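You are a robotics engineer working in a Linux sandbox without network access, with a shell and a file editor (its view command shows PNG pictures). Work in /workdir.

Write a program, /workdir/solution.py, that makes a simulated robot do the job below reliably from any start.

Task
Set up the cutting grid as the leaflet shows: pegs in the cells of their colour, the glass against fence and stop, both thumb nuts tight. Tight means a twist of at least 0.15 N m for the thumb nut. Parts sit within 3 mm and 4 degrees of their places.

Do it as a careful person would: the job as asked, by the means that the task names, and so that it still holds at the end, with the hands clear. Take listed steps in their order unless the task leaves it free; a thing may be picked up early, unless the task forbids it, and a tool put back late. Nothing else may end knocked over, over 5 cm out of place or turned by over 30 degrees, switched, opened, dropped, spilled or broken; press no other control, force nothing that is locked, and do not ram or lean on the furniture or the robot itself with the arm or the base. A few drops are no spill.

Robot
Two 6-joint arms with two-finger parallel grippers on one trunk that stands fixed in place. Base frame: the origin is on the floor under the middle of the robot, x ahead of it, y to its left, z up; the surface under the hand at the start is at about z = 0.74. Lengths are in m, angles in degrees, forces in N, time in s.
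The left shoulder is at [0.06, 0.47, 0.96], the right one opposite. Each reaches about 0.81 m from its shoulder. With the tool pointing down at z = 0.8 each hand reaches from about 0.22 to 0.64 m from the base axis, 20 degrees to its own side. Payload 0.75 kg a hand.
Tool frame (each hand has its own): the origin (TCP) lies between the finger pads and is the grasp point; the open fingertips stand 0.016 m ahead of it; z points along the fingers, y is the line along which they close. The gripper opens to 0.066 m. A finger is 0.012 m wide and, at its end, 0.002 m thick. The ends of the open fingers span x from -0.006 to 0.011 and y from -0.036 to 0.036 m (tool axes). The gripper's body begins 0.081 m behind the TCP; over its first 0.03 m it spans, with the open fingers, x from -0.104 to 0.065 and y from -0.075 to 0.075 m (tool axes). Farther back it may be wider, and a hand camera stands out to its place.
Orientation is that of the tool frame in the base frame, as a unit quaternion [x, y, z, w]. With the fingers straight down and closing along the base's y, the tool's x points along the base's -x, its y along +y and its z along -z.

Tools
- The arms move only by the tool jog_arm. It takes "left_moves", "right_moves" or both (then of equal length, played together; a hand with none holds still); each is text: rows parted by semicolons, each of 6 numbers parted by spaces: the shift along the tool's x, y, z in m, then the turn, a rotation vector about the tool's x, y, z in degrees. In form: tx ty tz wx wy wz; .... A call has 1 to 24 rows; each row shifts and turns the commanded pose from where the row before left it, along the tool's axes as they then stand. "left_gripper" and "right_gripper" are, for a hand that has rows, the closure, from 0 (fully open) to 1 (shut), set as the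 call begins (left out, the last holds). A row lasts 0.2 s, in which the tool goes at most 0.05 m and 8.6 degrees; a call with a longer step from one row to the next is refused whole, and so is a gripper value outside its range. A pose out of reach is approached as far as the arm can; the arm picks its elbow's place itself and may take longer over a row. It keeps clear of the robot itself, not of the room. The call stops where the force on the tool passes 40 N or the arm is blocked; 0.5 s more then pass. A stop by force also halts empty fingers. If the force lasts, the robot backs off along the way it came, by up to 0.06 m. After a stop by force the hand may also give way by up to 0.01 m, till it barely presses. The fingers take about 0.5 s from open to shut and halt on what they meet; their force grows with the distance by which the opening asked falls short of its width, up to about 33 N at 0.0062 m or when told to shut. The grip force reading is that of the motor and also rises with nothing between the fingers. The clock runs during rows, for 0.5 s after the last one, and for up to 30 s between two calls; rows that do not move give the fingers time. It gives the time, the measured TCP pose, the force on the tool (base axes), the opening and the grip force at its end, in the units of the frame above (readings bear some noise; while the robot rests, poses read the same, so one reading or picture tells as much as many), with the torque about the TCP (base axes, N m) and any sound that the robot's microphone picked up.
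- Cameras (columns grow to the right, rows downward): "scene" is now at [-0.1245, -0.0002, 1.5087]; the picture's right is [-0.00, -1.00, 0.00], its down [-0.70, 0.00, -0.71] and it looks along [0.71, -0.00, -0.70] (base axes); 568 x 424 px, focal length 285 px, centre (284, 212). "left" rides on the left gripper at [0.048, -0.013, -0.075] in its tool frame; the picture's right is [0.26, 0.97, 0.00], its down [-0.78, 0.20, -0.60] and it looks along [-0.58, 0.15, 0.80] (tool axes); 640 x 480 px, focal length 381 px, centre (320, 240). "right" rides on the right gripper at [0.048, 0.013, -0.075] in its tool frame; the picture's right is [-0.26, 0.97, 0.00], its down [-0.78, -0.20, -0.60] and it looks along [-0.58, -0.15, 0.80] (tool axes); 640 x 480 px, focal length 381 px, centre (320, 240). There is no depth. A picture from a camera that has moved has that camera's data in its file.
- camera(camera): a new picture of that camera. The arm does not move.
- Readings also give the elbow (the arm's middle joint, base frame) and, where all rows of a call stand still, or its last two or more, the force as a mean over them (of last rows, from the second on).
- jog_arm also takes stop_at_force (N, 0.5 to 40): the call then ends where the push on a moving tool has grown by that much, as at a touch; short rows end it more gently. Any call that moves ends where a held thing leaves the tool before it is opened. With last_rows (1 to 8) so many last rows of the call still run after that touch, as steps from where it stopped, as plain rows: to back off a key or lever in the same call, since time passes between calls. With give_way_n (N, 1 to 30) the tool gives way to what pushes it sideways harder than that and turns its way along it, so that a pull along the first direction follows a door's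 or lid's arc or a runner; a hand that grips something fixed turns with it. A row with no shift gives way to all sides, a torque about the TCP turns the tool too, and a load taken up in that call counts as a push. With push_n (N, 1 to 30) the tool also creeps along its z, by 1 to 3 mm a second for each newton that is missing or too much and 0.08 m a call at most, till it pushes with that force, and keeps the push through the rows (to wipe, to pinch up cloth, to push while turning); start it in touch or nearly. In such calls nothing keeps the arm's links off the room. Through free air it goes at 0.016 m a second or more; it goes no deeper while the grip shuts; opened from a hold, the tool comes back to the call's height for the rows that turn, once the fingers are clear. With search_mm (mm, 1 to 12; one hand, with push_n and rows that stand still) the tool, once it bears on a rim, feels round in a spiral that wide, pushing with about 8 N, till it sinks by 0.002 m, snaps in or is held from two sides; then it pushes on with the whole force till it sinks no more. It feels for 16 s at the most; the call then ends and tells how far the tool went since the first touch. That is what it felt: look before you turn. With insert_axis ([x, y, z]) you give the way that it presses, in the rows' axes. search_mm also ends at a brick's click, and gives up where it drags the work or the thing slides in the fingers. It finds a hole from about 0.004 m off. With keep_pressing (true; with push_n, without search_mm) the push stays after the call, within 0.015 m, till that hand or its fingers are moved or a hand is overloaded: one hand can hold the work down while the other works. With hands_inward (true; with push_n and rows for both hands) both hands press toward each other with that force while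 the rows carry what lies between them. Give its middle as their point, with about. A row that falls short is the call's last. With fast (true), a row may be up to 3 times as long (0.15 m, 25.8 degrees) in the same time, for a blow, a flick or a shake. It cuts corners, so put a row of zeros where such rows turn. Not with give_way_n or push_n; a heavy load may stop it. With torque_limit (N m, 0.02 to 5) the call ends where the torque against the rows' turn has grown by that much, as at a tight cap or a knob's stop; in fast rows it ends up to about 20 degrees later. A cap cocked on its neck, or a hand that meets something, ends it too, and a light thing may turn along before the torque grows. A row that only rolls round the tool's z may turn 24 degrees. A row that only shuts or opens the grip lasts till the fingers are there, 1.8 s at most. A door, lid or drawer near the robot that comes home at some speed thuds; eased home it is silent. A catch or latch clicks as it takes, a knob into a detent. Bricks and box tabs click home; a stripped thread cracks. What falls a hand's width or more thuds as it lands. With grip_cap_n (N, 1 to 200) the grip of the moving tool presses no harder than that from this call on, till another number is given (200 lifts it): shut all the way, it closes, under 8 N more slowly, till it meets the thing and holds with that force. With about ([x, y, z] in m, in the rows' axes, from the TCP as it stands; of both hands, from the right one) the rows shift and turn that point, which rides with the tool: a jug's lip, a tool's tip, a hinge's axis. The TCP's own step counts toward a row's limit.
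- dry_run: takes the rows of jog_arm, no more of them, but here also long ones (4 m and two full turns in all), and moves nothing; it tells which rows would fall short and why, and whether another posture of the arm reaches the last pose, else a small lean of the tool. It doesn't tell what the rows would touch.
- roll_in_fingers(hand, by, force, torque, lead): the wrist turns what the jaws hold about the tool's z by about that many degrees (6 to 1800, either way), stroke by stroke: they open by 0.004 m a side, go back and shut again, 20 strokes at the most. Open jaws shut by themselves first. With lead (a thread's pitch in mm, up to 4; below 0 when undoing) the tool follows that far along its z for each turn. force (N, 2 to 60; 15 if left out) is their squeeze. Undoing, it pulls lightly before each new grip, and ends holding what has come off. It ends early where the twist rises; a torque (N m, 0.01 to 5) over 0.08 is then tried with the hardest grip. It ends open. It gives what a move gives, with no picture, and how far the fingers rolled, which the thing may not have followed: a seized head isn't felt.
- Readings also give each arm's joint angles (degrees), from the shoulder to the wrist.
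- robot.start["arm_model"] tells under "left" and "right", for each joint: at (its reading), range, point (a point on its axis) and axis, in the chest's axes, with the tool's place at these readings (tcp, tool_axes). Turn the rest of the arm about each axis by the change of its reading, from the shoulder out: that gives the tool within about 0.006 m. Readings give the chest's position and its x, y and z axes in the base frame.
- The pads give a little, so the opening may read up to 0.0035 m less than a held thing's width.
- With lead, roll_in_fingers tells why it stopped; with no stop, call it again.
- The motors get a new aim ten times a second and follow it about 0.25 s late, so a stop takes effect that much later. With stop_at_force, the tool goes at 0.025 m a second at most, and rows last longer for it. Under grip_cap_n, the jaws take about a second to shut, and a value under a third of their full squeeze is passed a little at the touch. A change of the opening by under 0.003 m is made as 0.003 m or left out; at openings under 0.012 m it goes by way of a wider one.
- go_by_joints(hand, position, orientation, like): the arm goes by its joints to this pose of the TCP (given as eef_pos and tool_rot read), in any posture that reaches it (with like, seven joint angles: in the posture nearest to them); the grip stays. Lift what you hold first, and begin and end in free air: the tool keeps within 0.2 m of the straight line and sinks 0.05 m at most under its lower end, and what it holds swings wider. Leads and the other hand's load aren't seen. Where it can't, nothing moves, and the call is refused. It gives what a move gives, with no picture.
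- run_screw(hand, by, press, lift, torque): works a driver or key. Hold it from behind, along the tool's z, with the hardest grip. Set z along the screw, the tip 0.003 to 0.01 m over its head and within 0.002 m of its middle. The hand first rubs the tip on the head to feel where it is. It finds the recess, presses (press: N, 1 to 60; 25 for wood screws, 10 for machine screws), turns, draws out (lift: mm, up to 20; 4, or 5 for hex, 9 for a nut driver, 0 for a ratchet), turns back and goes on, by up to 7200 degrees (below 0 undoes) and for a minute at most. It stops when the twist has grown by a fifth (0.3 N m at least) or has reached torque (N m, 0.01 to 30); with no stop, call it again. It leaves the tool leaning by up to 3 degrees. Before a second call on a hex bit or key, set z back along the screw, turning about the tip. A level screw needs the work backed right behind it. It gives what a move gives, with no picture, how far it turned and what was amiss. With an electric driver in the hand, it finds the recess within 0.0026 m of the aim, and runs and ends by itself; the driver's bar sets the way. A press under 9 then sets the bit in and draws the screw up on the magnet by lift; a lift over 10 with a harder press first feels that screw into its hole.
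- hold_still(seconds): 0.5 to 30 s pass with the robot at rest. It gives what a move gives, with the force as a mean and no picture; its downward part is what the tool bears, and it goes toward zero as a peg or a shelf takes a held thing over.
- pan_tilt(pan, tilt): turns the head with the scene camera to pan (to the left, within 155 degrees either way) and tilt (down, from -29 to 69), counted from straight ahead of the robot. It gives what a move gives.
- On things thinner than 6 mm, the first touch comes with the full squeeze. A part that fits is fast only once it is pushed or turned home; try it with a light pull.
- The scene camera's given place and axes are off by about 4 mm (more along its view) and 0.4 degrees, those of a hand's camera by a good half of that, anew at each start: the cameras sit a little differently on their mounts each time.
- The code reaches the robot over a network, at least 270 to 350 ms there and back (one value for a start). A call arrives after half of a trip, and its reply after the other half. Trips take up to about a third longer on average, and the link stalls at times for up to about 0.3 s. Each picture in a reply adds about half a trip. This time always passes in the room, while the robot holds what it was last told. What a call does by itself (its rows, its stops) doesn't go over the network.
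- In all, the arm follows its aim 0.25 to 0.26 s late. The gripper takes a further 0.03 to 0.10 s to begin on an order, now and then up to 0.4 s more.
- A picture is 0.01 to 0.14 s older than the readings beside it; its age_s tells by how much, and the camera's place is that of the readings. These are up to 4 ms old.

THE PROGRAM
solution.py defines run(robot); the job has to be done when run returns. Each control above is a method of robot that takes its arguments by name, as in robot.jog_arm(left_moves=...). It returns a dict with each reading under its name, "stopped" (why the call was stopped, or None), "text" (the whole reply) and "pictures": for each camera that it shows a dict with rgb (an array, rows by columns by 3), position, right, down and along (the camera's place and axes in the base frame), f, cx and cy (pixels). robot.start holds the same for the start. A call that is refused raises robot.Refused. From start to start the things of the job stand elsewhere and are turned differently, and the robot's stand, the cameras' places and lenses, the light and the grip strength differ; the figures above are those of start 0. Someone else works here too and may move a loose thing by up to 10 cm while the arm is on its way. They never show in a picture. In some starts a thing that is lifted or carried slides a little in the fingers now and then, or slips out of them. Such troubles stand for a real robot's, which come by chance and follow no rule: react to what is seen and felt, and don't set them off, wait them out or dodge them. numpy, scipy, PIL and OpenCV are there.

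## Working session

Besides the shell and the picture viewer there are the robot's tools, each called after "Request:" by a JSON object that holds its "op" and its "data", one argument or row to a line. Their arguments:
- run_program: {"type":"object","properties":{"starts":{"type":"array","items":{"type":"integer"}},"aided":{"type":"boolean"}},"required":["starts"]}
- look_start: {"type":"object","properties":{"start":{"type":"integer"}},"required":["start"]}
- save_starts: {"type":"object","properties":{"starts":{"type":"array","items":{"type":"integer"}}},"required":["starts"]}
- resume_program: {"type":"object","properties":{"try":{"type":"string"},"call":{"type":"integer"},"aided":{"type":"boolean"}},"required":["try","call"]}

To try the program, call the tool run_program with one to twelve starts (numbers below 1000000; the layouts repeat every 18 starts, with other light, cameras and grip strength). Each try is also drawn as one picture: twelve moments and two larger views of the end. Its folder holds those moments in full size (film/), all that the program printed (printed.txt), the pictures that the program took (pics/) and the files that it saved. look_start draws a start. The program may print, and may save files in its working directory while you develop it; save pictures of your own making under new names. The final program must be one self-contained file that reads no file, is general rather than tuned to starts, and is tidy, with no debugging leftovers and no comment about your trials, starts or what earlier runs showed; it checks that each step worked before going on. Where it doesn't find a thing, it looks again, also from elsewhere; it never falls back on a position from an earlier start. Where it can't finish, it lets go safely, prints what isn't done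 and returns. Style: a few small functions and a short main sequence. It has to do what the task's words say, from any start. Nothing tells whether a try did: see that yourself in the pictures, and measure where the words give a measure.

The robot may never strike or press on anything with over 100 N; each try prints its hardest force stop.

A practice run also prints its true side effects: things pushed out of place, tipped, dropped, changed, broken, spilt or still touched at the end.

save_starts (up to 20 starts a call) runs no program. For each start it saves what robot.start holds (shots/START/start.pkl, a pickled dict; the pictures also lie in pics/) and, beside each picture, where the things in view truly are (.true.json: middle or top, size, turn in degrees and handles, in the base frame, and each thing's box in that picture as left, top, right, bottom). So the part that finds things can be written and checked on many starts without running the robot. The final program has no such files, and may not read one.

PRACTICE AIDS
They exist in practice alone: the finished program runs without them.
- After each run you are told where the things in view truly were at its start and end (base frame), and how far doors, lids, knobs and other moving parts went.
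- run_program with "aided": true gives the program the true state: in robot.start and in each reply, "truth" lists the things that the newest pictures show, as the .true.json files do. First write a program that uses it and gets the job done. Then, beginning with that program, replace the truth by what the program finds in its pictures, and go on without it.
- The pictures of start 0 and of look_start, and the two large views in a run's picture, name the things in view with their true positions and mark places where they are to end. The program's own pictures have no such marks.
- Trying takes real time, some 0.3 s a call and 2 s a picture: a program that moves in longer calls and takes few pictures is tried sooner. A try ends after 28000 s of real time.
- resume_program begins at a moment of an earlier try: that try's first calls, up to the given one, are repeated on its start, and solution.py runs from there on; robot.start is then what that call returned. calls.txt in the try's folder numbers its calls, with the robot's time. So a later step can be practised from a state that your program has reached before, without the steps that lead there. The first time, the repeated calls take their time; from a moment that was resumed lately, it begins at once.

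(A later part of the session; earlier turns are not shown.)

```bash
cd /workdir/dev; cat src/d_grid.py src/e_parts.py src/f_cal.py
```

```text
# ---------------------------------------------------------------- the grid

PITCH, WALL, COLUMNS, ROWS = 0.018, 0.002, 16, 12
DECK = TABLE + 0.016                                     # the grid's frame lies on its top
GRID_HALF = np.array([COLUMNS, ROWS]) * PITCH / 2 + WALL / 2
MARKED = {"red": [(1, 3), (5, 3)], "yellow": [(1, 5), (1, 6)], "blue": [(7, 1), (8, 1), (7, 10), (8, 10)]}


def cell(i, j):
    return np.stack(np.broadcast_arrays((i - (COLUMNS - 1) / 2) * PITCH, (j - (ROWS - 1) / 2) * PITCH, 0.0), -1)


def wall_points():
    """Points on the middle of the walls' tops, with the direction of their wall."""
    rows = [(*cell(i + a, j + b), *direction)
            for along in (-0.22, 0, 0.22)
            for a, b, direction in ((-0.5, along, (0, 1, 0)), (along, -0.5, (1, 0, 0)))
            for i in range(COLUMNS + direction[1]) for j in range(ROWS + direction[0])]
    return np.array(rows)[:, :3], np.array(rows)[:, 3:]


WALLS, WALL_WAYS = wall_points()


def snap_to_walls(view, pose, chosen, reach, guess, stiffness):
    """One fitting step of the chosen wall points to bright bands in the picture."""
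    points, ways = WALLS[chosen], WALL_WAYS[chosen]
    across = np.cross(ways, UP)
    rates = view.rates(pose, points, ways)[1]
    scale = np.sum(rates[:, :3] * across, 1)
    offsets, blur = np.linspace(-reach, reach, 25), np.maximum(0.4 * MM, 1 / np.abs(scale))[:, None]

    def level(shift):
        return view.sample(view.light, place(pose, points[:, None] + across[:, None] * (offsets + shift)[..., None]))

    rise, fall = (np.maximum(level(s * (WALL / 2 - blur)) - level(s * (WALL / 2 + blur)), 0) for s in (-1, 1))
    shifts, strength = peak(np.sqrt(rise * fall), offsets)
    step = robust_step(rates, shifts * scale, strength > 0.12, np.abs(scale) * reach / 2,
                       stiffness, gap(inverse(pose) @ guess, np.eye(4)))
    return pose @ nudge(step), (strength > 0.12) & (np.abs(shifts * scale - rates @ step) < 0.8)


def match_cells(view, pose, clear, most):
    """Shift the lattice by whole cells so that its outline and colours fit; also the misfit.

    A seated peg hides its cell, but shows the same colour a little higher.
    """
    i, j = np.mgrid[-3:COLUMNS + 3, -3:ROWS + 3]
    points = place(pose, cell(i, j))
    seen, table = clear(points), view.sample(view.like("table"), points) > 0.4
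    likes = {colour: view.like(colour, ["grey", "table", "teal", *MARKED]) for colour in MARKED}
    low, high = ({colour: view.sees(p) & (view.sample(likes[colour], p) > 0.4) for colour in MARKED}
                 for p in (points, points + 0.013 * UP))

    def misfit(shift, doubt):
        a, b = i - shift[0], j - shift[1]
        within = (a >= 0) & (a < COLUMNS) & (b >= 0) & (b < ROWS)
        marks = [(colour, (a == m) & (b == n)) for colour in MARKED for m, n in MARKED[colour]]
        wrong = sum(4 * (at & seen & ~low[colour]).sum() for colour, at in marks) + (seen & table & within).sum()
        right = sum((at & (low[colour] | high[colour])).sum() for colour, at in marks)
        return wrong + doubt * (0.3 * (seen & ~table & ~within).sum() + norm(shift) - 2 * right)

    shift = min(itertools.product(range(-most, most + 1), repeat=2), key=lambda s: misfit(s, 1))
    return pose @ flat(shift[0] * PITCH, shift[1] * PITCH, 0), misfit(shift, 0)


def fit_grid(view, guess, solids=(), cells=0, near=False):
    """The grid's pose from the lattice that these solids leave in sight; None if it doesn't fit.

    The guess may be off by so many whole cells; a near one is trusted for height and tilt.
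    """
    covered = cv2.dilate(view.cover(solids), np.ones((9, 9)))

    def clear(points):
        return view.sees(points) & (pick(covered, view.pixels(points), 0) == 0)

    seen = clear(place(guess, WALLS))
    if seen.sum() < 40:
        return None
    uv = view.pixels(place(guess, WALLS[seen]))
    seed = WALLS[seen][norm(uv - np.median(uv, 0)).argmin()]
    distance = norm(WALLS - seed)
    patch = WALLS[seen & (distance < 0.05)]
    span = np.arange(-9, 9, 1.5) * MM
    tried = [guess @ flat(*seed + [x, y, 0], turn * DEG) @ frame(-seed)
             for x in span for y in span for turn in ((-2, 0, 2) if near else (-6, -3, 0, 3, 6))]
    pose = tried[view.sample(view.light, np.array([place(t, patch) for t in tried])).mean(1).argmax()]
    springs = np.array([1e4, 1e4, 1e6, 4e4, 4e4, 4e3] if near else [1e4] * 3 + [4e3] * 3)
    for radius, reach in ((45, 4), (60, 4), (80, 4), (110, 4), (150, 4), (400, 3), (400, 2)):
        chosen = clear(place(pose, WALLS)) & (distance < radius * MM)
        pose, good = snap_to_walls(view, pose, chosen, reach * MM, guess, springs)
    pose, misfit = match_cells(view, pose, clear, cells)
    for reach in (2, 1.2, 1):
        pose, good = snap_to_walls(view, pose, clear(place(pose, WALLS)), reach * MM, pose, springs / 100)
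    log('   grid fit', good.sum(), len(good), 'misfit', round(misfit, 1), (gap(pose, guess) / ([MM] * 3 + [DEG] * 3)).round(1))  #DEV
    return pose if good.sum() > 30 and good.mean() > 0.6 and misfit < 7 else None


# ---------------------------------------------------------------- the parts

def box(length, width, low, high, x=0, y=0):
    return np.array([(1, 1), (-1, 1), (-1, -1), (1, -1)]) * [length / 2, width / 2] + [x, y], low, high


def disc(diameter, low, high, x=0):
    angles = (np.arange(12) + 0.5) * 30 * DEG
    return np.c_[np.cos(angles), np.sin(angles)] * diameter / 2 + [x, 0], low, high


class Shape:
    """Upright prisms in mm, the origin under their middle: their edges, and what else they hide."""

    def __init__(self, colour, prisms, holes=(), extras=(), rounding=0.8):
        self.colour, self.rounding = colour, rounding * MM
        self.solids = [np.array([(*p, z) for p in ring for z in (low, high)]) * MM
                       for ring, low, high in (*prisms, *extras)]
        self.size = np.ptp(np.concatenate(self.solids), axis=0)
        self.body = Shape(colour, prisms[:1], extras=extras) if len(prisms) > 1 else self   # without the pegs
        rows = []
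        for k, (ring, low, high) in enumerate([*prisms, *((ring[::-1], low, high) for ring, low, high in holes)]):
            ring = np.c_[ring, np.zeros(len(ring))]
            sides = np.cross(np.roll(ring, -1, 0) - ring, UP)
            sides /= norm(sides)[:, None]
            for a, b, side, before in zip(ring, np.roll(ring, -1, 0), sides, np.roll(sides, 1, 0)):
                for p, q, other in ((a + high * UP, b + high * UP, UP), (a + low * UP, b + low * UP, -UP),
                                    (a + low * UP, a + high * UP, before)):
                    count = int(norm(q - p) / 1.5 + 0.5)
                    rows += [(*(p + (q - p) * (n + 0.5) / count) * MM, *side, *other, high - low < 1, k >= len(prisms))
                             for n in range(count)]
        rows = np.array(rows)
        self.points, self.faces = rows[:, :3], rows[:, 3:9].reshape(-1, 2, 3)
        self.flat, self.hole = rows[:, 9] > 0, rows[:, 10] > 0

    def edges(self, view, pose):
        """The outline: model points, their pixels, normals pointing off the part, and rates.

        Edges of tall faces that are seen nearly edge-on are left out: such faces mirror the room.
        """
        sight = place(inverse(pose), view.camera[:3, 3]) - self.points
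        facing = np.einsum("nkd,nd->nk", self.faces, sight) / norm(sight)[:, None]
        normals, rates = view.rates(pose, self.points, np.cross(self.faces[:, 0], self.faces[:, 1]))
        outward = np.sign(np.sum(rates[:, :3] * self.faces[np.arange(len(facing)), facing.argmin(1)], 1))[:, None]
        normals, rates, uv = normals * outward, rates * outward, view.pixels(place(pose, self.points))
        covered = pick(view.cover([place(pose, solid) for solid in self.solids]), uv + 2.5 * normals, 0) > 0
        grazing = 0.25 if self.size[2] > 0.004 and not self.flat.all() else 0
        rim = (facing.max(1) > grazing) & ((facing.min(1) < 0) | self.flat) & (self.hole | ~covered)
        keep = rim & (sight @ pose[:3, :3].T @ view.camera[:3, 2] < -0.02)
        inset = self.rounding * (np.abs(facing).sum(1) / np.maximum(norm(facing), 1e-6) - 1) * norm(rates[:, :3])
        return self.points[keep], (uv - normals * inset[:, None])[keep], normals[keep], rates[keep]


PEG = 15.2
SHAPES = {
    "stop": Shape("yellow", [box(40, 18, 10, 26), box(PEG, PEG, 1, 10, -9), box(PEG, PEG, 1, 10, 9)]),
    "fence": Shape("red", [box(100, 18, 10, 24), box(PEG, PEG, 1, 10, -36), box(PEG, PEG, 1, 10, 36)]),
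    "foot": Shape("blue", [box(40, 22, 10, 22), box(PEG, PEG, 1, 10, -9), box(PEG, PEG, 1, 10, 9)], extras=[disc(6, 22, 35)]),
    "glass": Shape("teal", [box(170, 50, 0, 3)], rounding=0),
    "bar": Shape("grey", [box(194, 24, 13.9, 14)], holes=[disc(7, 13.9, 14, -81), disc(7, 13.9, 14, 81)], rounding=0),
    "nut": Shape("grey", [disc(28, 4, 16)], holes=[disc(6.5, 15.9, 16)]),
    "fence on edge": Shape("red", [box(100, 14, 0, 18), *(box(PEG, 9, 1.4, 16.6, x, -11.5) for x in (-36, 36))]),
    "fence upside down": Shape("red", [box(100, 18, 0, 14), *(box(PEG, PEG, 14, 23, x) for x in (-36, 36))]),
    "bar on edge": Shape("grey", [box(122, 14, 23.9, 24), *(box(36, 6, 23.9, 24, x, 4) for x in (-79, 79))], rounding=0),
    "bar upside down": Shape("grey", [box(122, 24, 13.9, 14), *(box(36, 24, 5.9, 6, x) for x in (-79, 79))],
                             holes=[disc(7, 5.9, 6, x) for x in (-81, 81)],
                             extras=[box(0.1, 24, 6, 14, x) for x in (-61, 61)], rounding=0),
}
TOPPLED = {"fence upside down": ("fence on edge", 7, 9), "fence on edge": ("fence", 9, 17),   # after a quarter turn,
           "bar upside down": ("bar on edge", 7, 12), "bar on edge": ("bar", 12, 7)}   # and the axis' heights in mm


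def kind_of(name):
    return name.split()[0]


def search(view, shape, like, poses, shifts, margin=2 * MM):
    """Of these poses, each with these shifts, the one whose outline best parts like from unlike."""
    best, found = -1, poses[0]
    for pose in poses:
        points, _, normals, rates = shape.edges(view, pose)
        chosen = slice(None, None, max(len(points) // 60, 1) if len(shifts) > 100 else 1)
        uv = view.pixels(place(pose, points[chosen]) + shifts[:, None])
        across = normals[chosen] * np.maximum(margin * norm(rates[chosen, :3]), 1)[:, None]
        seen = view.clear(uv)
        contrast = pick(like, uv - across) - pick(like, uv + across)
        scores = np.sum(contrast * seen, 1) / np.maximum(seen.sum(1), 0.5 * len(across) + 1)
        if scores.max() > best:
            best, found = scores.max(), shifted(pose, shifts[scores.argmax()])
    return found, best


def find_edges(view, colour, uv, normals, reach):
    """For each pixel: how far along its normal the colour ends, and whether it does so there."""
    like, offsets, ahead = view.like(colour), np.arange(-reach, reach + 0.1, 0.5), normals[:, None]
    uv = uv[:, None] + ahead * offsets[:, None]
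    inner, outer = pick(view.rgb, uv - ahead), pick(view.rgb, uv + ahead)
    strength = (norm(inner - outer) / (norm(inner + outer) + 60) * pick(like, uv - 3 * ahead)
                * (1 - 0.8 * pick(like, uv + 3 * ahead)))
    shifts, strength = peak(strength, offsets)
    return shifts, strength > 0.012


def refine(view, shape, guess, free=False):
    """Fit a part's outline, at the height and tilt of the guess unless it is free; also the share that fits."""
    pose, stiffness = guess, np.array([1e5, 1e5, 2e4, 300, 10, 4] if free else [1e5, 1e5, 4e10, 1e8, 1e8, 4])
    for reach in (10, 10, 7, 5, 3, 3, 2, 2):
        _, uv, normals, rates = shape.edges(view, pose)
        shifts, found = find_edges(view, shape.colour, uv, normals, reach)
        found &= view.clear(uv + normals * shifts[:, None])
        step = robust_step(rates, shifts, found, reach / 1.5, stiffness, gap(inverse(pose) @ guess, np.eye(4)))
        pose = pose @ nudge(step)
    seen = view.clear(uv)
    return pose, np.sum(seen & found & (np.abs(shifts - rates @ step) < 1.2)) / max(seen.sum(), 25)


def find_hole(view, nut, radius=0.005):
    """Middle of the dark hole in the top of a nut that is near this pose, and how dark it is."""
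    spots = lattice(radius, 0.0002) + 0.016 * UP
    ring = np.c_[disc(2, 0, 0)[0], np.zeros(12)]
    depth = sum(sign * view.sample(view.light, place(nut, spots[:, None] + size * MM * ring)).mean(1) / 2
                for size, sign in ((2.2, -1), (2.9, -1), (3.6, 1), (4.3, 1)))
    return place(nut, spots[depth.argmax()]), depth.max()


# ---------------------------------------------------------------- calibration

TRAVEL = TABLE + 0.10                                    # TCP height between places


def solve_calibration(arms, shots, grid):
    """Joint offsets, camera mounts and grid pose that explain the shots; also the worst miss."""
    spread = np.r_[np.tile(np.r_[[3 * DEG] * 6, 2 * MM, 2 * MM, 4 * MM, [0.3 * DEG] * 3], 2), 0.02, 0.02, 0.1]

    def misses(x):
        values = x * spread
        for arm, own in zip(arms, values[:24].reshape(2, 12)):
            arm.offsets, arm.mount = own[:6], nudge(own[6:])
        pose = grid @ flat(*values[24:26], 0, values[26])
        errors = [gap(pose @ seen @ inverse(arm.lens @ arm.mount), arm.forward(q + arm.offsets))
                  for arm, q, seen in shots]
        return np.array(errors) / ([0.5 * MM] * 3 + [0.1 * DEG] * 3), pose

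    best = least_squares(lambda x: np.r_[misses(x)[0].ravel(), x], np.zeros(27), method="lm").x
    errors, pose = misses(best)
    return pose, np.abs(errors).max()


def viewpoint(arm, target, height=TABLE + 0.14, turn=0.0, pitch=0.0):
    """A reachable tool pose at that height whose camera looks at the target, or near it."""
    rotation = pointing(arm.bearing(target) + turn, pitch)
    lens = frame(rotation=rotation) @ arm.lens
    depth = (target[2] - height - lens[2, 3]) / lens[2, 2]
    pose = frame(target - depth * lens[:3, 2] - lens[:3, 3], rotation)
    back = (arm.shoulder - pose[:3, 3]) * [1, 1, 0]
    for _ in range(30):
        if arm.joints(pose)[2] > 35 * DEG:
            break
        pose = shifted(pose, 0.01 * back / norm(back))
    return shifted(pose, (max(NEAREST + 0.02 - place(pose, (0, 0, -0.1))[0], 0), 0, 0))


def rise(arm, height=TRAVEL):
    """Straight up to this height."""
    if arm.pose[2, 3] < height - 0.01:
        arm.move(shifted(arm.pose, (height - arm.pose[2, 3]) * UP), step=0.02)


def let_go(arm, room=0.012, height=TRAVEL):
    """Open the fingers a little and lift them off."""
    if 0.008 < arm.width < OPEN - 0.004:
        arm.grip(min(arm.width + room, OPEN), rows=5)
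    arm.held = None
    rise(arm, height)
    if arm.width < OPEN - 0.004:
        arm.grip(OPEN)


def park(arm):
    """Open the hand and take it out of the way of the head's camera and of the other arm."""
    if not arm.parked:
        pose = frame((0.27, arm.sign * 0.56, 1.0), pointing(0))
        let_go(arm)
        arm.go(pose, within=1)
        arm.reset(pose)
        arm.parked = True


def calibrate(arms, grid):
    """Look at the grid from many postures with each arm; the grid's pose."""
    shots = []
    for arm in arms:
        arm.offsets, arm.mount = np.zeros(6), np.eye(4)
    for arm in arms:
        missed = 0
        for height, turn, pitch in ((0.95, 0, 0), (0.93, -35, -15), (0.88, -70, 0), (0.86, -30, 20), (0.85, 0, 0),
                                    (0.86, 0, 25), (0.86, 35, 15), (0.88, 70, -5), (0.88, 20, -20)):
            arm.go(viewpoint(arm, grid[:3, 3], height, arm.sign * turn * DEG, pitch * DEG), within=1)
            view = arm.look()
            pose = fit_grid(view, grid, cells=3)
            draw(view, [], 'cal', pose) if pose is None else None  #DEV
            worst, missed = 0, missed + (pose is None)
            if pose is not None:
                shots.append((arm, arm.q, inverse(pose) @ view.camera))
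                grid, worst = solve_calibration(arms, shots, grid)
                log('  cal', arm.side, round(worst, 1), (arm.offsets / DEG).round(2), grid[:2, 3].round(4), round(yaw_of(grid) / DEG, 2))  #DEV
            if worst > 6 or missed > 2:
                raise Trouble("the pictures of the grid do not agree")
        park(arm)
    return grid
```

```bash
cd /workdir/dev; cat src/g_hand.py src/h_drag.py src/i_fit.py
```

```text
# ---------------------------------------------------------------- handling parts

TIPS = {"stop": 13.5 * MM, "fence": 13 * MM, "foot": 12.5 * MM, "glass": -2.3 * MM, "bar": 5 * MM, "nut": 5.5 * MM,
        "fence on edge": 4 * MM, "fence upside down": 3 * MM, "bar on edge": 9 * MM, "bar upside down": 3 * MM}
FLATS = 0.0262                                           # a nut gripped off its flats reads narrower
SHADES = {"bar": 1, "nut": -1}                           # grey parts that are brighter or darker than the grid
UNITS = np.array([MM] * 3 + [DEG] * 3); FITS = []  #DEV


def lattice(radius, step):
    span = np.arange(-radius, radius + step / 2, step)
    return np.array([(x, y, 0) for x in span for y in span])


def along_sight(pose, eye, heights):
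    """The poses at these heights that look like this one from the eye, the nearest first."""
    sight = pose[:3, 3] - eye
    return [shifted(pose, sight * lift / sight[2]) for lift in sorted(np.array(heights) - pose[2, 3], key=abs)]


def outline_fits(view, kind, guess, radius, turn, loose):
    """The fits near this guess, each with its merit. A long, loose part may lie at another height, or aslant."""
    shape = SHAPES[kind].body if kind not in TOPPLED and TABLE + 0.003 < guess[2, 3] < DECK - 0.005 else SHAPES[kind]
    like = view.like(shape.colour)
    if kind_of(kind) in SHADES:
        like = like * np.clip(0.55 + 3 * SHADES[kind_of(kind)] * (view.light + 0.1), 0.3, 1)
    poses = [guess @ flat(0, 0, 0, a * turn) for a in np.linspace(-1, 1, 7 + 6 * int(turn > 20 * DEG))]
    pose, _ = refine(view, shape, search(view, shape, like, poses, lattice(radius, radius / 12))[0])
    pose, _ = search(view, shape, like, [pose], np.outer(np.linspace(-0.25, 0.25, 91) * shape.size[0], pose[:3, 0]))
    for free in (False, True)[:1 + (loose and shape.size[0] > 0.05)]:
        pose, share = refine(view, shape, pose, free)
        contrast = search(view, shape, like, [pose], np.zeros((1, 3)))[1]
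        trust = 0.03 if share > 0.85 and kind_of(kind) in ("glass", "bar") else -0.2
        FITS.append((kind, free, round(share, 2), round(contrast, 2), round((pose[2, 3] - TABLE) / MM, 1), pose))  #DEV
        if pose[2, 3] > TABLE - 0.005 and contrast > 0.25 and share > (0.65 if kind in TOPPLED else 0.4):
            yield share + contrast + free * trust - 0.02 * (kind in TOPPLED), kind, pose


def locate(view, guesses, radius=0.008, turn=3 * DEG, loose=True):
    """Kind and pose of the part near one of these guesses."""
    FITS.clear()  #DEV
    fits = [fit for kind, guess in guesses for fit in outline_fits(view, kind, guess, radius, turn, loose)]
    if not fits:
        log('  no fit', *sorted([f[:5] for f in FITS], key=lambda f: -f[2] - f[3])[:2]); draw(view, [(SHAPES[guesses[0][0]], guesses[0][1])], 'loc_' + kind_of(guesses[0][0]))  #DEV
        raise Trouble(f"the {guesses[0][0]} is not where it was seen")
    _, kind, pose = max(fits, key=lambda fit: fit[0])
    log('  locate', *[f[:5] for f in FITS if f[5] is pose][0], gap(pose, guesses[0][1]) / UNITS, *sorted([f[:5] for f in FITS if f[0] != kind], key=lambda f: -f[2] - f[3])[:1]); draw(view, [(SHAPES[kind], pose)], 'loc_' + kind_of(kind))  #DEV
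    return kind, pose


class Held:
    """A part that the fingers have just closed on: they centre it and turn it square."""

    def __init__(self, arm, kind, pose):
        self.arm, self.kind, self.shape, self.width = arm, kind, SHAPES[kind], arm.width
        view = arm.look()
        hold = inverse(view.tool) @ pose
        side = hold[:3, np.abs(hold[1, :2]).argmax()]
        square = np.cross(side * np.sign(side[1]), [0, 1, 0]) * (kind != "nut")
        self.hold = frame((hold[0, 3], 0, hold[2, 3]), nudge(np.r_[0, 0, 0, square])[:3, :3] @ hold[:3, :3])
        self.origin, self.row = view.tool @ self.hold, self.far_end(view, 0, 12)
        log('  gripped', kind, self.width, gap(self.hold, hold) / UNITS, 'row', self.row); draw(view, [(self.shape, self.pose)], 'grip_' + kind)  #DEV

    @property
    def pose(self):
        return self.arm.pose @ self.hold

    def solids(self):
        return [place(self.pose, solid) for solid in self.shape.solids]

    def far_end(self, view, around, reach):
        """Picture rows by which the end that points away from the camera lies beyond its place."""
        _, uv, normals, _ = self.shape.edges(view, view.tool @ self.hold)
        end = normals[:, 1] > 0.75
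        shifts, found = find_edges(view, self.shape.colour, uv[end] + [0, around], normals[end], reach)
        shifts = shifts[found] / normals[end][found, 1]
        return around + np.median(shifts) if len(shifts) > 0.4 * end.sum() else np.nan

    def in_place(self, view):
        """Whether the part still sits as gripped. A nut is followed by its hole."""
        if self.kind == "nut":
            hole, depth = find_hole(view, view.tool @ self.hold)
            self.hold[0, 3] = place(inverse(view.tool), hole)[0]
            log('  hole', place(inverse(view.tool), hole) / MM, round(depth, 2))  #DEV
            return depth > 0.2 and abs(self.hold[0, 3]) < 0.004
        log('  in hand', self.kind, self.arm.width, round(self.far_end(view, self.row, 6) - self.row, 2) if self.row == self.row else None)  #DEV
        return abs(self.row) < 7 and abs(self.far_end(view, self.row, 6) - self.row) < 4

    def look(self):
        view = self.arm.look()
        if abs(self.arm.width - self.width) > 0.003 or not self.in_place(view):
            draw(view, [(self.shape, self.pose)], 'slid_' + self.kind)  #DEV
            raise Trouble(f"the {self.kind} has slipped in the fingers")
        return view

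    def tool_for(self, pose, height=0.0):
        return shifted(pose, height * UP) @ inverse(self.hold)


def grasp_pose(kind, turn, pitch=0.0, along=0.0):
    """Tool pose in the part's frame, with the lower corner of the fingertips at its height."""
    lift = max(HEEL * np.sin(pitch), TOE * np.sin(pitch))
    tips = frame((0.008 * np.sin(pitch), 0, TIPS[kind] + lift), pointing(0, pitch))
    return flat(along, 0, 0, turn) @ tips @ frame((0, 0, -TIP))


def span_of(kind, grasp):
    """Width of the part between the fingers."""
    return SHAPES[kind].body.size[0 if kind != "nut" and abs(grasp[0, 1]) > 0.7 else 1]


def lower(arm, pose, heights):
    """Settle on a pose from above, in ever finer steps."""
    for height in heights:
        if height > 0.004:
            arm.move(shifted(pose, height * UP), step=0.008)
        else:
            arm.trim(shifted(pose, height * UP))


def gentle_force(arm):
    """Force reading at which the hovering tool would press lightly."""
    return np.clip(arm.force[2], 2, 5) + 3.5


def press(arm, level, force):
    """Sink in small steps until the TCP is at that level or the tool reads that force."""
    for _ in range(12):
        left = arm.pose[2, 3] - level
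        if left < 0.3 * MM or arm.force[2] > force:
            return
        arm.sink(np.clip(0.7 * left, MM, 3 * MM))
        log('   press', round((arm.pose[2, 3] - level) / MM, 1), arm.force)  #DEV


def centre_nut(arm):
    """Grip the nut crosswise until two grips in a row have met its flats, which centres it."""
    for _ in range(4):
        on_flats = arm.width > FLATS
        arm.grip(0.036)
        arm.roll(arm.aim[5] - np.sign(arm.aim[5]) * (90 if on_flats else 105) * DEG)
        arm.grip(0, rows=6)
        log('  cross grip', on_flats, arm.width)  #DEV
        if on_flats and arm.width > FLATS:
            return


def take(bench, arm, kind, guesses, grasp):
    """Measure the part from close by and grip it."""
    width = span_of(kind, grasp)
    arm.go(shifted(guesses[0] @ grasp, 0.075 * UP), within=1)
    arm.go(shifted(guesses[0] @ grasp, 0.045 * UP), within=0.003)
    _, pose = locate(bench.mask_parts(arm.look()), [(kind, guess) for guess in guesses])
    tool = shifted(pose @ grasp, np.clip(bench.clash(pose @ grasp, width) - 0.3 * MM, 0, 0.004) * UP)
    arm.grip(width + 0.018)
    for height in (0.02, 0.012, 0.012):
        lower(arm, tool, (height, 0.007, 0.003))
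        press(arm, tool[2, 3] + 0.0005, gentle_force(arm))
        log('  at grasp', gap(arm.pose, tool) / UNITS, arm.force, 'raised', round((tool - pose @ grasp)[2, 3] / MM, 1))  #DEV
        miss = np.abs(gap(arm.pose, tool)[:3])
        if np.max(miss / [2.5, 2.5, 1.5]) < MM:
            break
        if miss[2] > 0.008:
            raise Trouble(f"the fingers do not get down to the {kind}")
    if kind == "glass" and (tool - pose @ grasp)[2, 3] > 0.003:   # it leans: half shut, the fingers get deeper
        arm.grip(width + 0.005)
        arm.sink(0.0025)
        log('  half shut', gap(arm.pose, pose @ grasp) / UNITS, arm.force, arm.width)  #DEV
    arm.grip(0, rows=6)
    if kind == "nut" and grasp[2, 2] < -0.999:
        centre_nut(arm)
        pose = frame((*(arm.pose @ frame((0, 0, TIP)))[:2, 3], pose[2, 3]), pose[:3, :3])
    if abs(arm.width - width + 0.0007) > 0.002:
        log('  width', arm.width)  #DEV
        raise Trouble(f"the fingers did not get the {kind}")
    arm.held = Held(arm, kind, pose)
    return arm.held


def set_down(held, pose):
    """Put the part down on this spot."""
    arm = held.arm
    rise(arm)
    arm.go(held.tool_for(pose, 0.05))
    lower(arm, held.tool_for(pose), (0.02, 0.008))
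    press(arm, held.tool_for(pose)[2, 3], gentle_force(arm) - 1)
    let_go(arm)


# ---------------------------------------------------------------- sliding the grid

def measure_grid(bench, arm, point=(0, 0, 0), height=TABLE + 0.14, cells=1):
    """Look at a point of the grid from above and update the grid's pose."""
    rise(arm)
    arm.go(viewpoint(arm, place(bench.grid, point), height), within=1)
    view = arm.look()
    grid = fit_grid(view, bench.grid, bench.solids(), cells)
    draw(view, [], 'grid', grid)  #DEV
    if grid is None:
        raise Trouble("the grid is not where it was seen")
    bench.grid = grid
    return view


def follow_grid(bench, view, solids=(), near=False):
    """Update the grid's pose from a close picture. If it is not near, the picture has to confirm it."""
    grid = fit_grid(view, bench.grid, bench.solids() + list(solids), near=near)
    spot = place(inverse(bench.grid), view.tool[:3, 3]) * [1, 1, 0]
    if grid is not None and norm(place(grid, spot) - place(bench.grid, spot)) < 0.005:
        bench.grid = grid
    elif not near:
        raise Trouble("the grid is not where it was seen")


def wall_grasp(i, j, turn):
    """Tool pose in the grid's frame, leaning so that a corner of each finger dips in beside this cell."""
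    return flat(*cell(i, j), turn) @ frame((-0.003, 0, -0.0045), pointing(0, 25 * DEG)) @ frame((-HEEL, 0, -TIP))


def slide_grid(bench, arm, grasp, shift):
    """Take the grid by two of its walls and slide it over the table."""
    measure_grid(bench, arm)
    arm.grip(0.034)
    arm.go(shifted(bench.grid @ grasp, 0.07 * UP), within=1)
    arm.go(shifted(bench.grid @ grasp, 0.035 * UP))
    follow_grid(bench, arm.look())
    pose = bench.grid @ grasp
    lower(arm, pose, (0.02, 0.009))
    press(arm, pose[2, 3], gentle_force(arm))
    log('  in cell', gap(arm.pose, pose) / UNITS, arm.force)  #DEV
    if arm.pose[2, 3] > pose[2, 3] + 0.002:
        raise Trouble("the fingers did not get into the grid")
    arm.grip(0, rows=6)
    if abs(arm.width - PITCH - WALL) > 0.004:
        raise Trouble("the fingers did not get the grid")
    before = arm.pose
    arm.move(shifted(before, shift), step=0.008)
    log('  slid', arm.width, gap(arm.pose, shifted(before, shift)) / UNITS, arm.force)  #DEV
    moved = arm.pose @ inverse(before) @ bench.grid
    bench.grid = flat(*moved[:2, 3], DECK, yaw_of(moved))
    let_go(arm, 0.01)


# ---------------------------------------------------------------- fitting parts

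PLACES = {"stop": flat(-0.117, 0, -0.01, 90 * DEG), "fence": flat(-0.081, -0.045, -0.01),
          "foot 1": flat(0, 0.081, -0.01), "foot 2": flat(0, -0.081, -0.01),
          "glass": flat(-0.023, -0.011, 0), "bar": flat(0, 0, 0.004, 90 * DEG),
          "nut 1": flat(0, 0.081, 0.018), "nut 2": flat(0, -0.081, 0.018)}
ENTRY = {"stop": 0.01, "fence": 0.01, "foot": 0.01, "bar": 0.013, "nut": 0.007}   # first touch above the place
THREAD = 0.001                                           # lead of the studs
TIGHT, FIRM = 0.24, 0.28                                 # N m as read, with the wrist's friction: needed, and aimed at


def watch(bench, held, target, near=True):
    """Measure part and grid in one picture; the part's x, y and yaw off its target, in grid axes."""
    view = held.look()
    follow_grid(bench, view, held.solids(), near)
    miss = gap(inverse(bench.grid) @ held.pose, target)
    log('  miss', miss / UNITS, held.arm.force); draw(view, [(held.shape, held.pose), (held.shape, bench.grid @ target, (255, 255, 0))], 'watch_' + held.kind, bench.grid)  #DEV
    return miss[[0, 1, 5]]


def approach(bench, held, target):
    """Carry the part to some millimetres above its target."""
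    rise(held.arm)
    held.arm.go(held.tool_for(bench.grid @ target, max(TRAVEL - held.tool_for(bench.grid @ target)[2, 3], 0.05)), within=1)
    held.arm.go(held.tool_for(bench.grid @ target, 0.035))
    watch(bench, held, target, near=False)
    lower(held.arm, held.tool_for(bench.grid @ target), (0.018, 0.007))
    watch(bench, held, target)


def steer(bench, held, target):
    """Bring the part to just above its target."""
    approach(bench, held, target)
    lower(held.arm, held.tool_for(bench.grid @ target), (0.004, 0.003))
    for _ in range(3):
        miss = watch(bench, held, target)
        if norm(miss[:2]) + abs(miss[2]) * held.shape.size[0] / 2 < 0.6 * MM:
            break
        held.arm.trim(held.tool_for(bench.grid @ target, 0.002))


def insert(bench, held, target):
    """Lower pegs or holes into their mates, circling as long as they bear on the rim."""
    arm = held.arm
    steer(bench, held, target @ flat(0, 0, ENTRY[held.kind]))
    level, force = held.tool_for(bench.grid @ target)[2, 3], gentle_force(arm)
    depth = arm.pose[2, 3] - level - ENTRY[held.kind] + 0.004
    for radius in (1.7, 2.5, 4, 5.5, 7, 8.5):
        arm.circle((radius - 1) * MM, (radius + 1) * MM, (0.6 + 0.25 * radius) * DEG, depth)
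        log('   circled', gap(inverse(bench.grid @ target) @ held.pose, np.eye(4)) / UNITS, arm.force)  #DEV
        press(arm, level - 0.002, force)
        if arm.pose[2, 3] < level + 0.0035:
            return let_go(arm)
        depth = MM
    raise Trouble(f"the {held.kind} does not go in")


def glass_gap(x, y, yaw):
    """Widest gap at the stop or along the fence, for a glass that far off its place."""
    return max(x, y - 0.085 * yaw, y - 0.008 * yaw)


def lay_glass(bench, held, target):
    """Lower the glass clear of fence and stop, swing it against both and set it down."""
    arm, clear = held.arm, 0.004
    tips = max(-place(inverse(held.hold), [(HEEL, 0, TIP), (TOE, 0, TIP)])[:, 2].min(), 0)
    swing = nudge(np.array([0, 0, 0, 1, -1, 0]) * clear / (arm.links[2] + TIP))[:3, :3]
    approach(bench, held, frame(target[:3, 3] + (clear, clear, tips + 0.002), swing @ target[:3, :3]))
    for push, height in ((0, 4.5), (1, 3), (2, 2), (2.5, 2)):
        arm.trim(held.tool_for(bench.grid @ shifted(target, np.array([-push, -push / 2, height]) * MM + tips * UP)))
        follow_grid(bench, arm.look(), held.solids(), near=True)
        log('  miss', gap(inverse(bench.grid) @ held.pose, target) / UNITS, arm.force)  #DEV
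    press(arm, held.tool_for(bench.grid @ target, tips + 0.0005)[2, 3], gentle_force(arm) - 1.5)
    let_go(arm, 0.008)


def regrip(arm, angle, level):
    """Take the nut whose underside is at this level anew, with the wrist turned back to this angle."""
    arm.grip(0.046, rows=3)
    arm.roll(angle)
    view = arm.look()
    hole, depth = find_hole(view, frame((*view.tool[:2, 3], level)), 0.009)
    aside = (hole - place(view.tool, (0, 0, TIPS["nut"])))[:2]
    above = view.tool[2, 3] - level - TIPS["nut"] - TIP
    log('  regrip', aside / MM, round(above / MM, 1), round(depth, 2))  #DEV
    if depth < 0.2:
        raise Trouble("the nut is not between the fingers")
    if norm(aside) > 2.5 * MM or above < -MM:
        arm.sink(0.7 * min(above, 0), (*aside * (norm(aside) > 2.5 * MM), 0))
    arm.grip(0)
    if arm.width < 0.022:
        raise Trouble("the nut got out of the fingers")


def tighten(arm, seat):
    """Twist the nut on in small steps until it is firm; whether it has borne the torque that is asked for."""
    regrip(arm, -60 * DEG, seat)
    twists, borne = [0, 0], 0
    while len(twists) < 12 and borne < FIRM:
        arm.roll(arm.aim[5] + 5 * DEG)
        twists.append(arm.robot.hold_still(seconds=1)[arm.side + "_ft_torque"][2])
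        borne = max(borne, np.mean(twists[-3:]))
    log('  twists', twists[2:], arm.width, round((arm.aim - arm.q)[5] / DEG, 2))  #DEV
    return borne > TIGHT


def has_caught(bench, held):
    """Pull lightly on the nut and sway it: once its thread has caught, the grid sways along."""
    arm, spots = held.arm, []
    across = 0.003 * spin(2, arm.q[0])[:2, 1]
    follow_grid(bench, arm.look(), held.solids(), near=True)
    arm.move(shifted(arm.pose, 0.002 * UP))
    for share in (1, -2):
        arm.sink(0, (*share * across, 0))
        follow_grid(bench, arm.look(), held.solids(), near=True)
        spots.append((inverse(bench.grid) @ held.pose)[:2, 3])
    arm.sink(0, (*across, 0))
    log('  sway', round(norm(spots[0] - spots[1]) / MM, 1))  #DEV
    return norm(spots[0] - spots[1]) < 0.003


def start_nut(bench, held, target):
    """Set the nut on its stud and turn it until the thread has caught."""
    arm = held.arm
    target = target @ flat(0, 0, ENTRY["nut"], arm.joints(held.tool_for(bench.grid @ target))[5] + 60 * DEG)
    for _ in range(3):
        steer(bench, held, target)
        level, force = held.tool_for(bench.grid @ target, -0.003)[2, 3], gentle_force(arm)
        for _ in range(2):
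            press(arm, level, force)
            log('  on stud', (arm.pose[2, 3] - level) / MM - 3, arm.force)  #DEV
            arm.circle(0, 0.002, 0)
            arm.roll(arm.aim[5] + 90 * DEG, step=10 * DEG)
        log('  started', (arm.pose[2, 3] - level) / MM - 3, arm.force, arm.width)  #DEV
        level = arm.pose[2, 3]
        if has_caught(bench, held):
            press(arm, level, force)
            return let_go(arm)
        arm.roll(-100 * DEG)
    raise Trouble("the nut does not go on its stud")


def screw(arm, target, height):
    """Run a nut down from this height stroke by stroke and tighten it."""
    seat, sweep = target[2, 3], 120 * DEG
    tool = frame(target[:3, 3] + (height + TIPS["nut"] + TIP) * UP, pointing(arm.bearing(target[:3, 3]) + sweep))
    arm.go(shifted(tool, 0.04 * UP), within=0.003)
    lower(arm, tool, (0.02, 0.008, 0.003))
    for _ in range(14):
        regrip(arm, -sweep, seat + height)
        ran = arm.roll(sweep, step=10.1 * DEG, torque_limit=0.13)
        height = max(height - THREAD * sweep / np.pi, 0) * ran
        log('  stroke', ran, round(arm.q[5] / DEG + 120), round(height / MM, 1), arm.width, arm.twist)  #DEV
        if not ran and tighten(arm, seat):
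            return let_go(arm)
    raise Trouble("the nut does not get tight")


def nut_height(view, target):
    """How high above its seat the picture shows the nut on this stud."""
    hole, depth = find_hole(view, shifted(target, 0.003 * UP), 0.009)
    ray = view.camera[:3, 3] - hole
    off = hole + ray * ((target[:2, 3] - hole[:2]) @ ray[:2]) / (ray[:2] @ ray[:2]) - place(target, 0.016 * UP)
    log('  CHECK nut', round(depth, 2), off / MM); draw(view, [(SHAPES['nut'], shifted(target, off))], 'check')  #DEV
    if depth < 0.2 or norm(off[:2]) > 2.5 * MM or not -0.003 < off[2] < 0.011:
        raise Trouble("the nut is not on its stud")
    return off[2]


def verify(view, kind, target):
    """Complain unless the picture shows the part at its target."""
    if kind == "nut":
        nut_height(view, target)
        return
    start = target if kind == "bar" else locate(view, [(kind, target)], loose=False)[1]
    pose, share = refine(view, SHAPES[kind], start)
    miss = gap(inverse(target) @ pose, np.eye(4))[[0, 1, 5]]
    log('  CHECK', kind, round(share, 2), miss / [MM, MM, DEG]); draw(view, [(SHAPES[kind], pose)], 'check') if kind == 'bar' else None  #DEV
    apart = kind == "glass" and glass_gap(*miss) > 1.5 * MM
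    if share < 0.45 or norm(miss[:2]) > 2.5 * MM or abs(miss[2]) > 3.5 * DEG or apart:
        raise Trouble(f"the {kind} does not sit right")


def finish(bench):
    """Check the part that was fitted last, and tighten it if it is a nut."""
    name, arm = bench.seated[-1], bench.fitter

    def look():
        return measure_grid(bench, arm, PLACES[name][:3, 3], TRAVEL + 0.02, cells=0), bench.grid @ PLACES[name]

    view, target = look()
    try:
        verify(bench.mask_parts(view) if name == "glass" else view, kind_of(name), target)
    except Trouble:
        bench.seated, bench.fitter = bench.seated[:-1], None
        bench.misfit = None if kind_of(name) == "nut" else (name, target, arm)
        raise
    if kind_of(name) == "nut":
        screw(arm, target, max(nut_height(view, target), 0))
        if nut_height(*look()) > 2.5 * MM:
            raise Trouble("the nut is not down")
    bench.fitter = None
```

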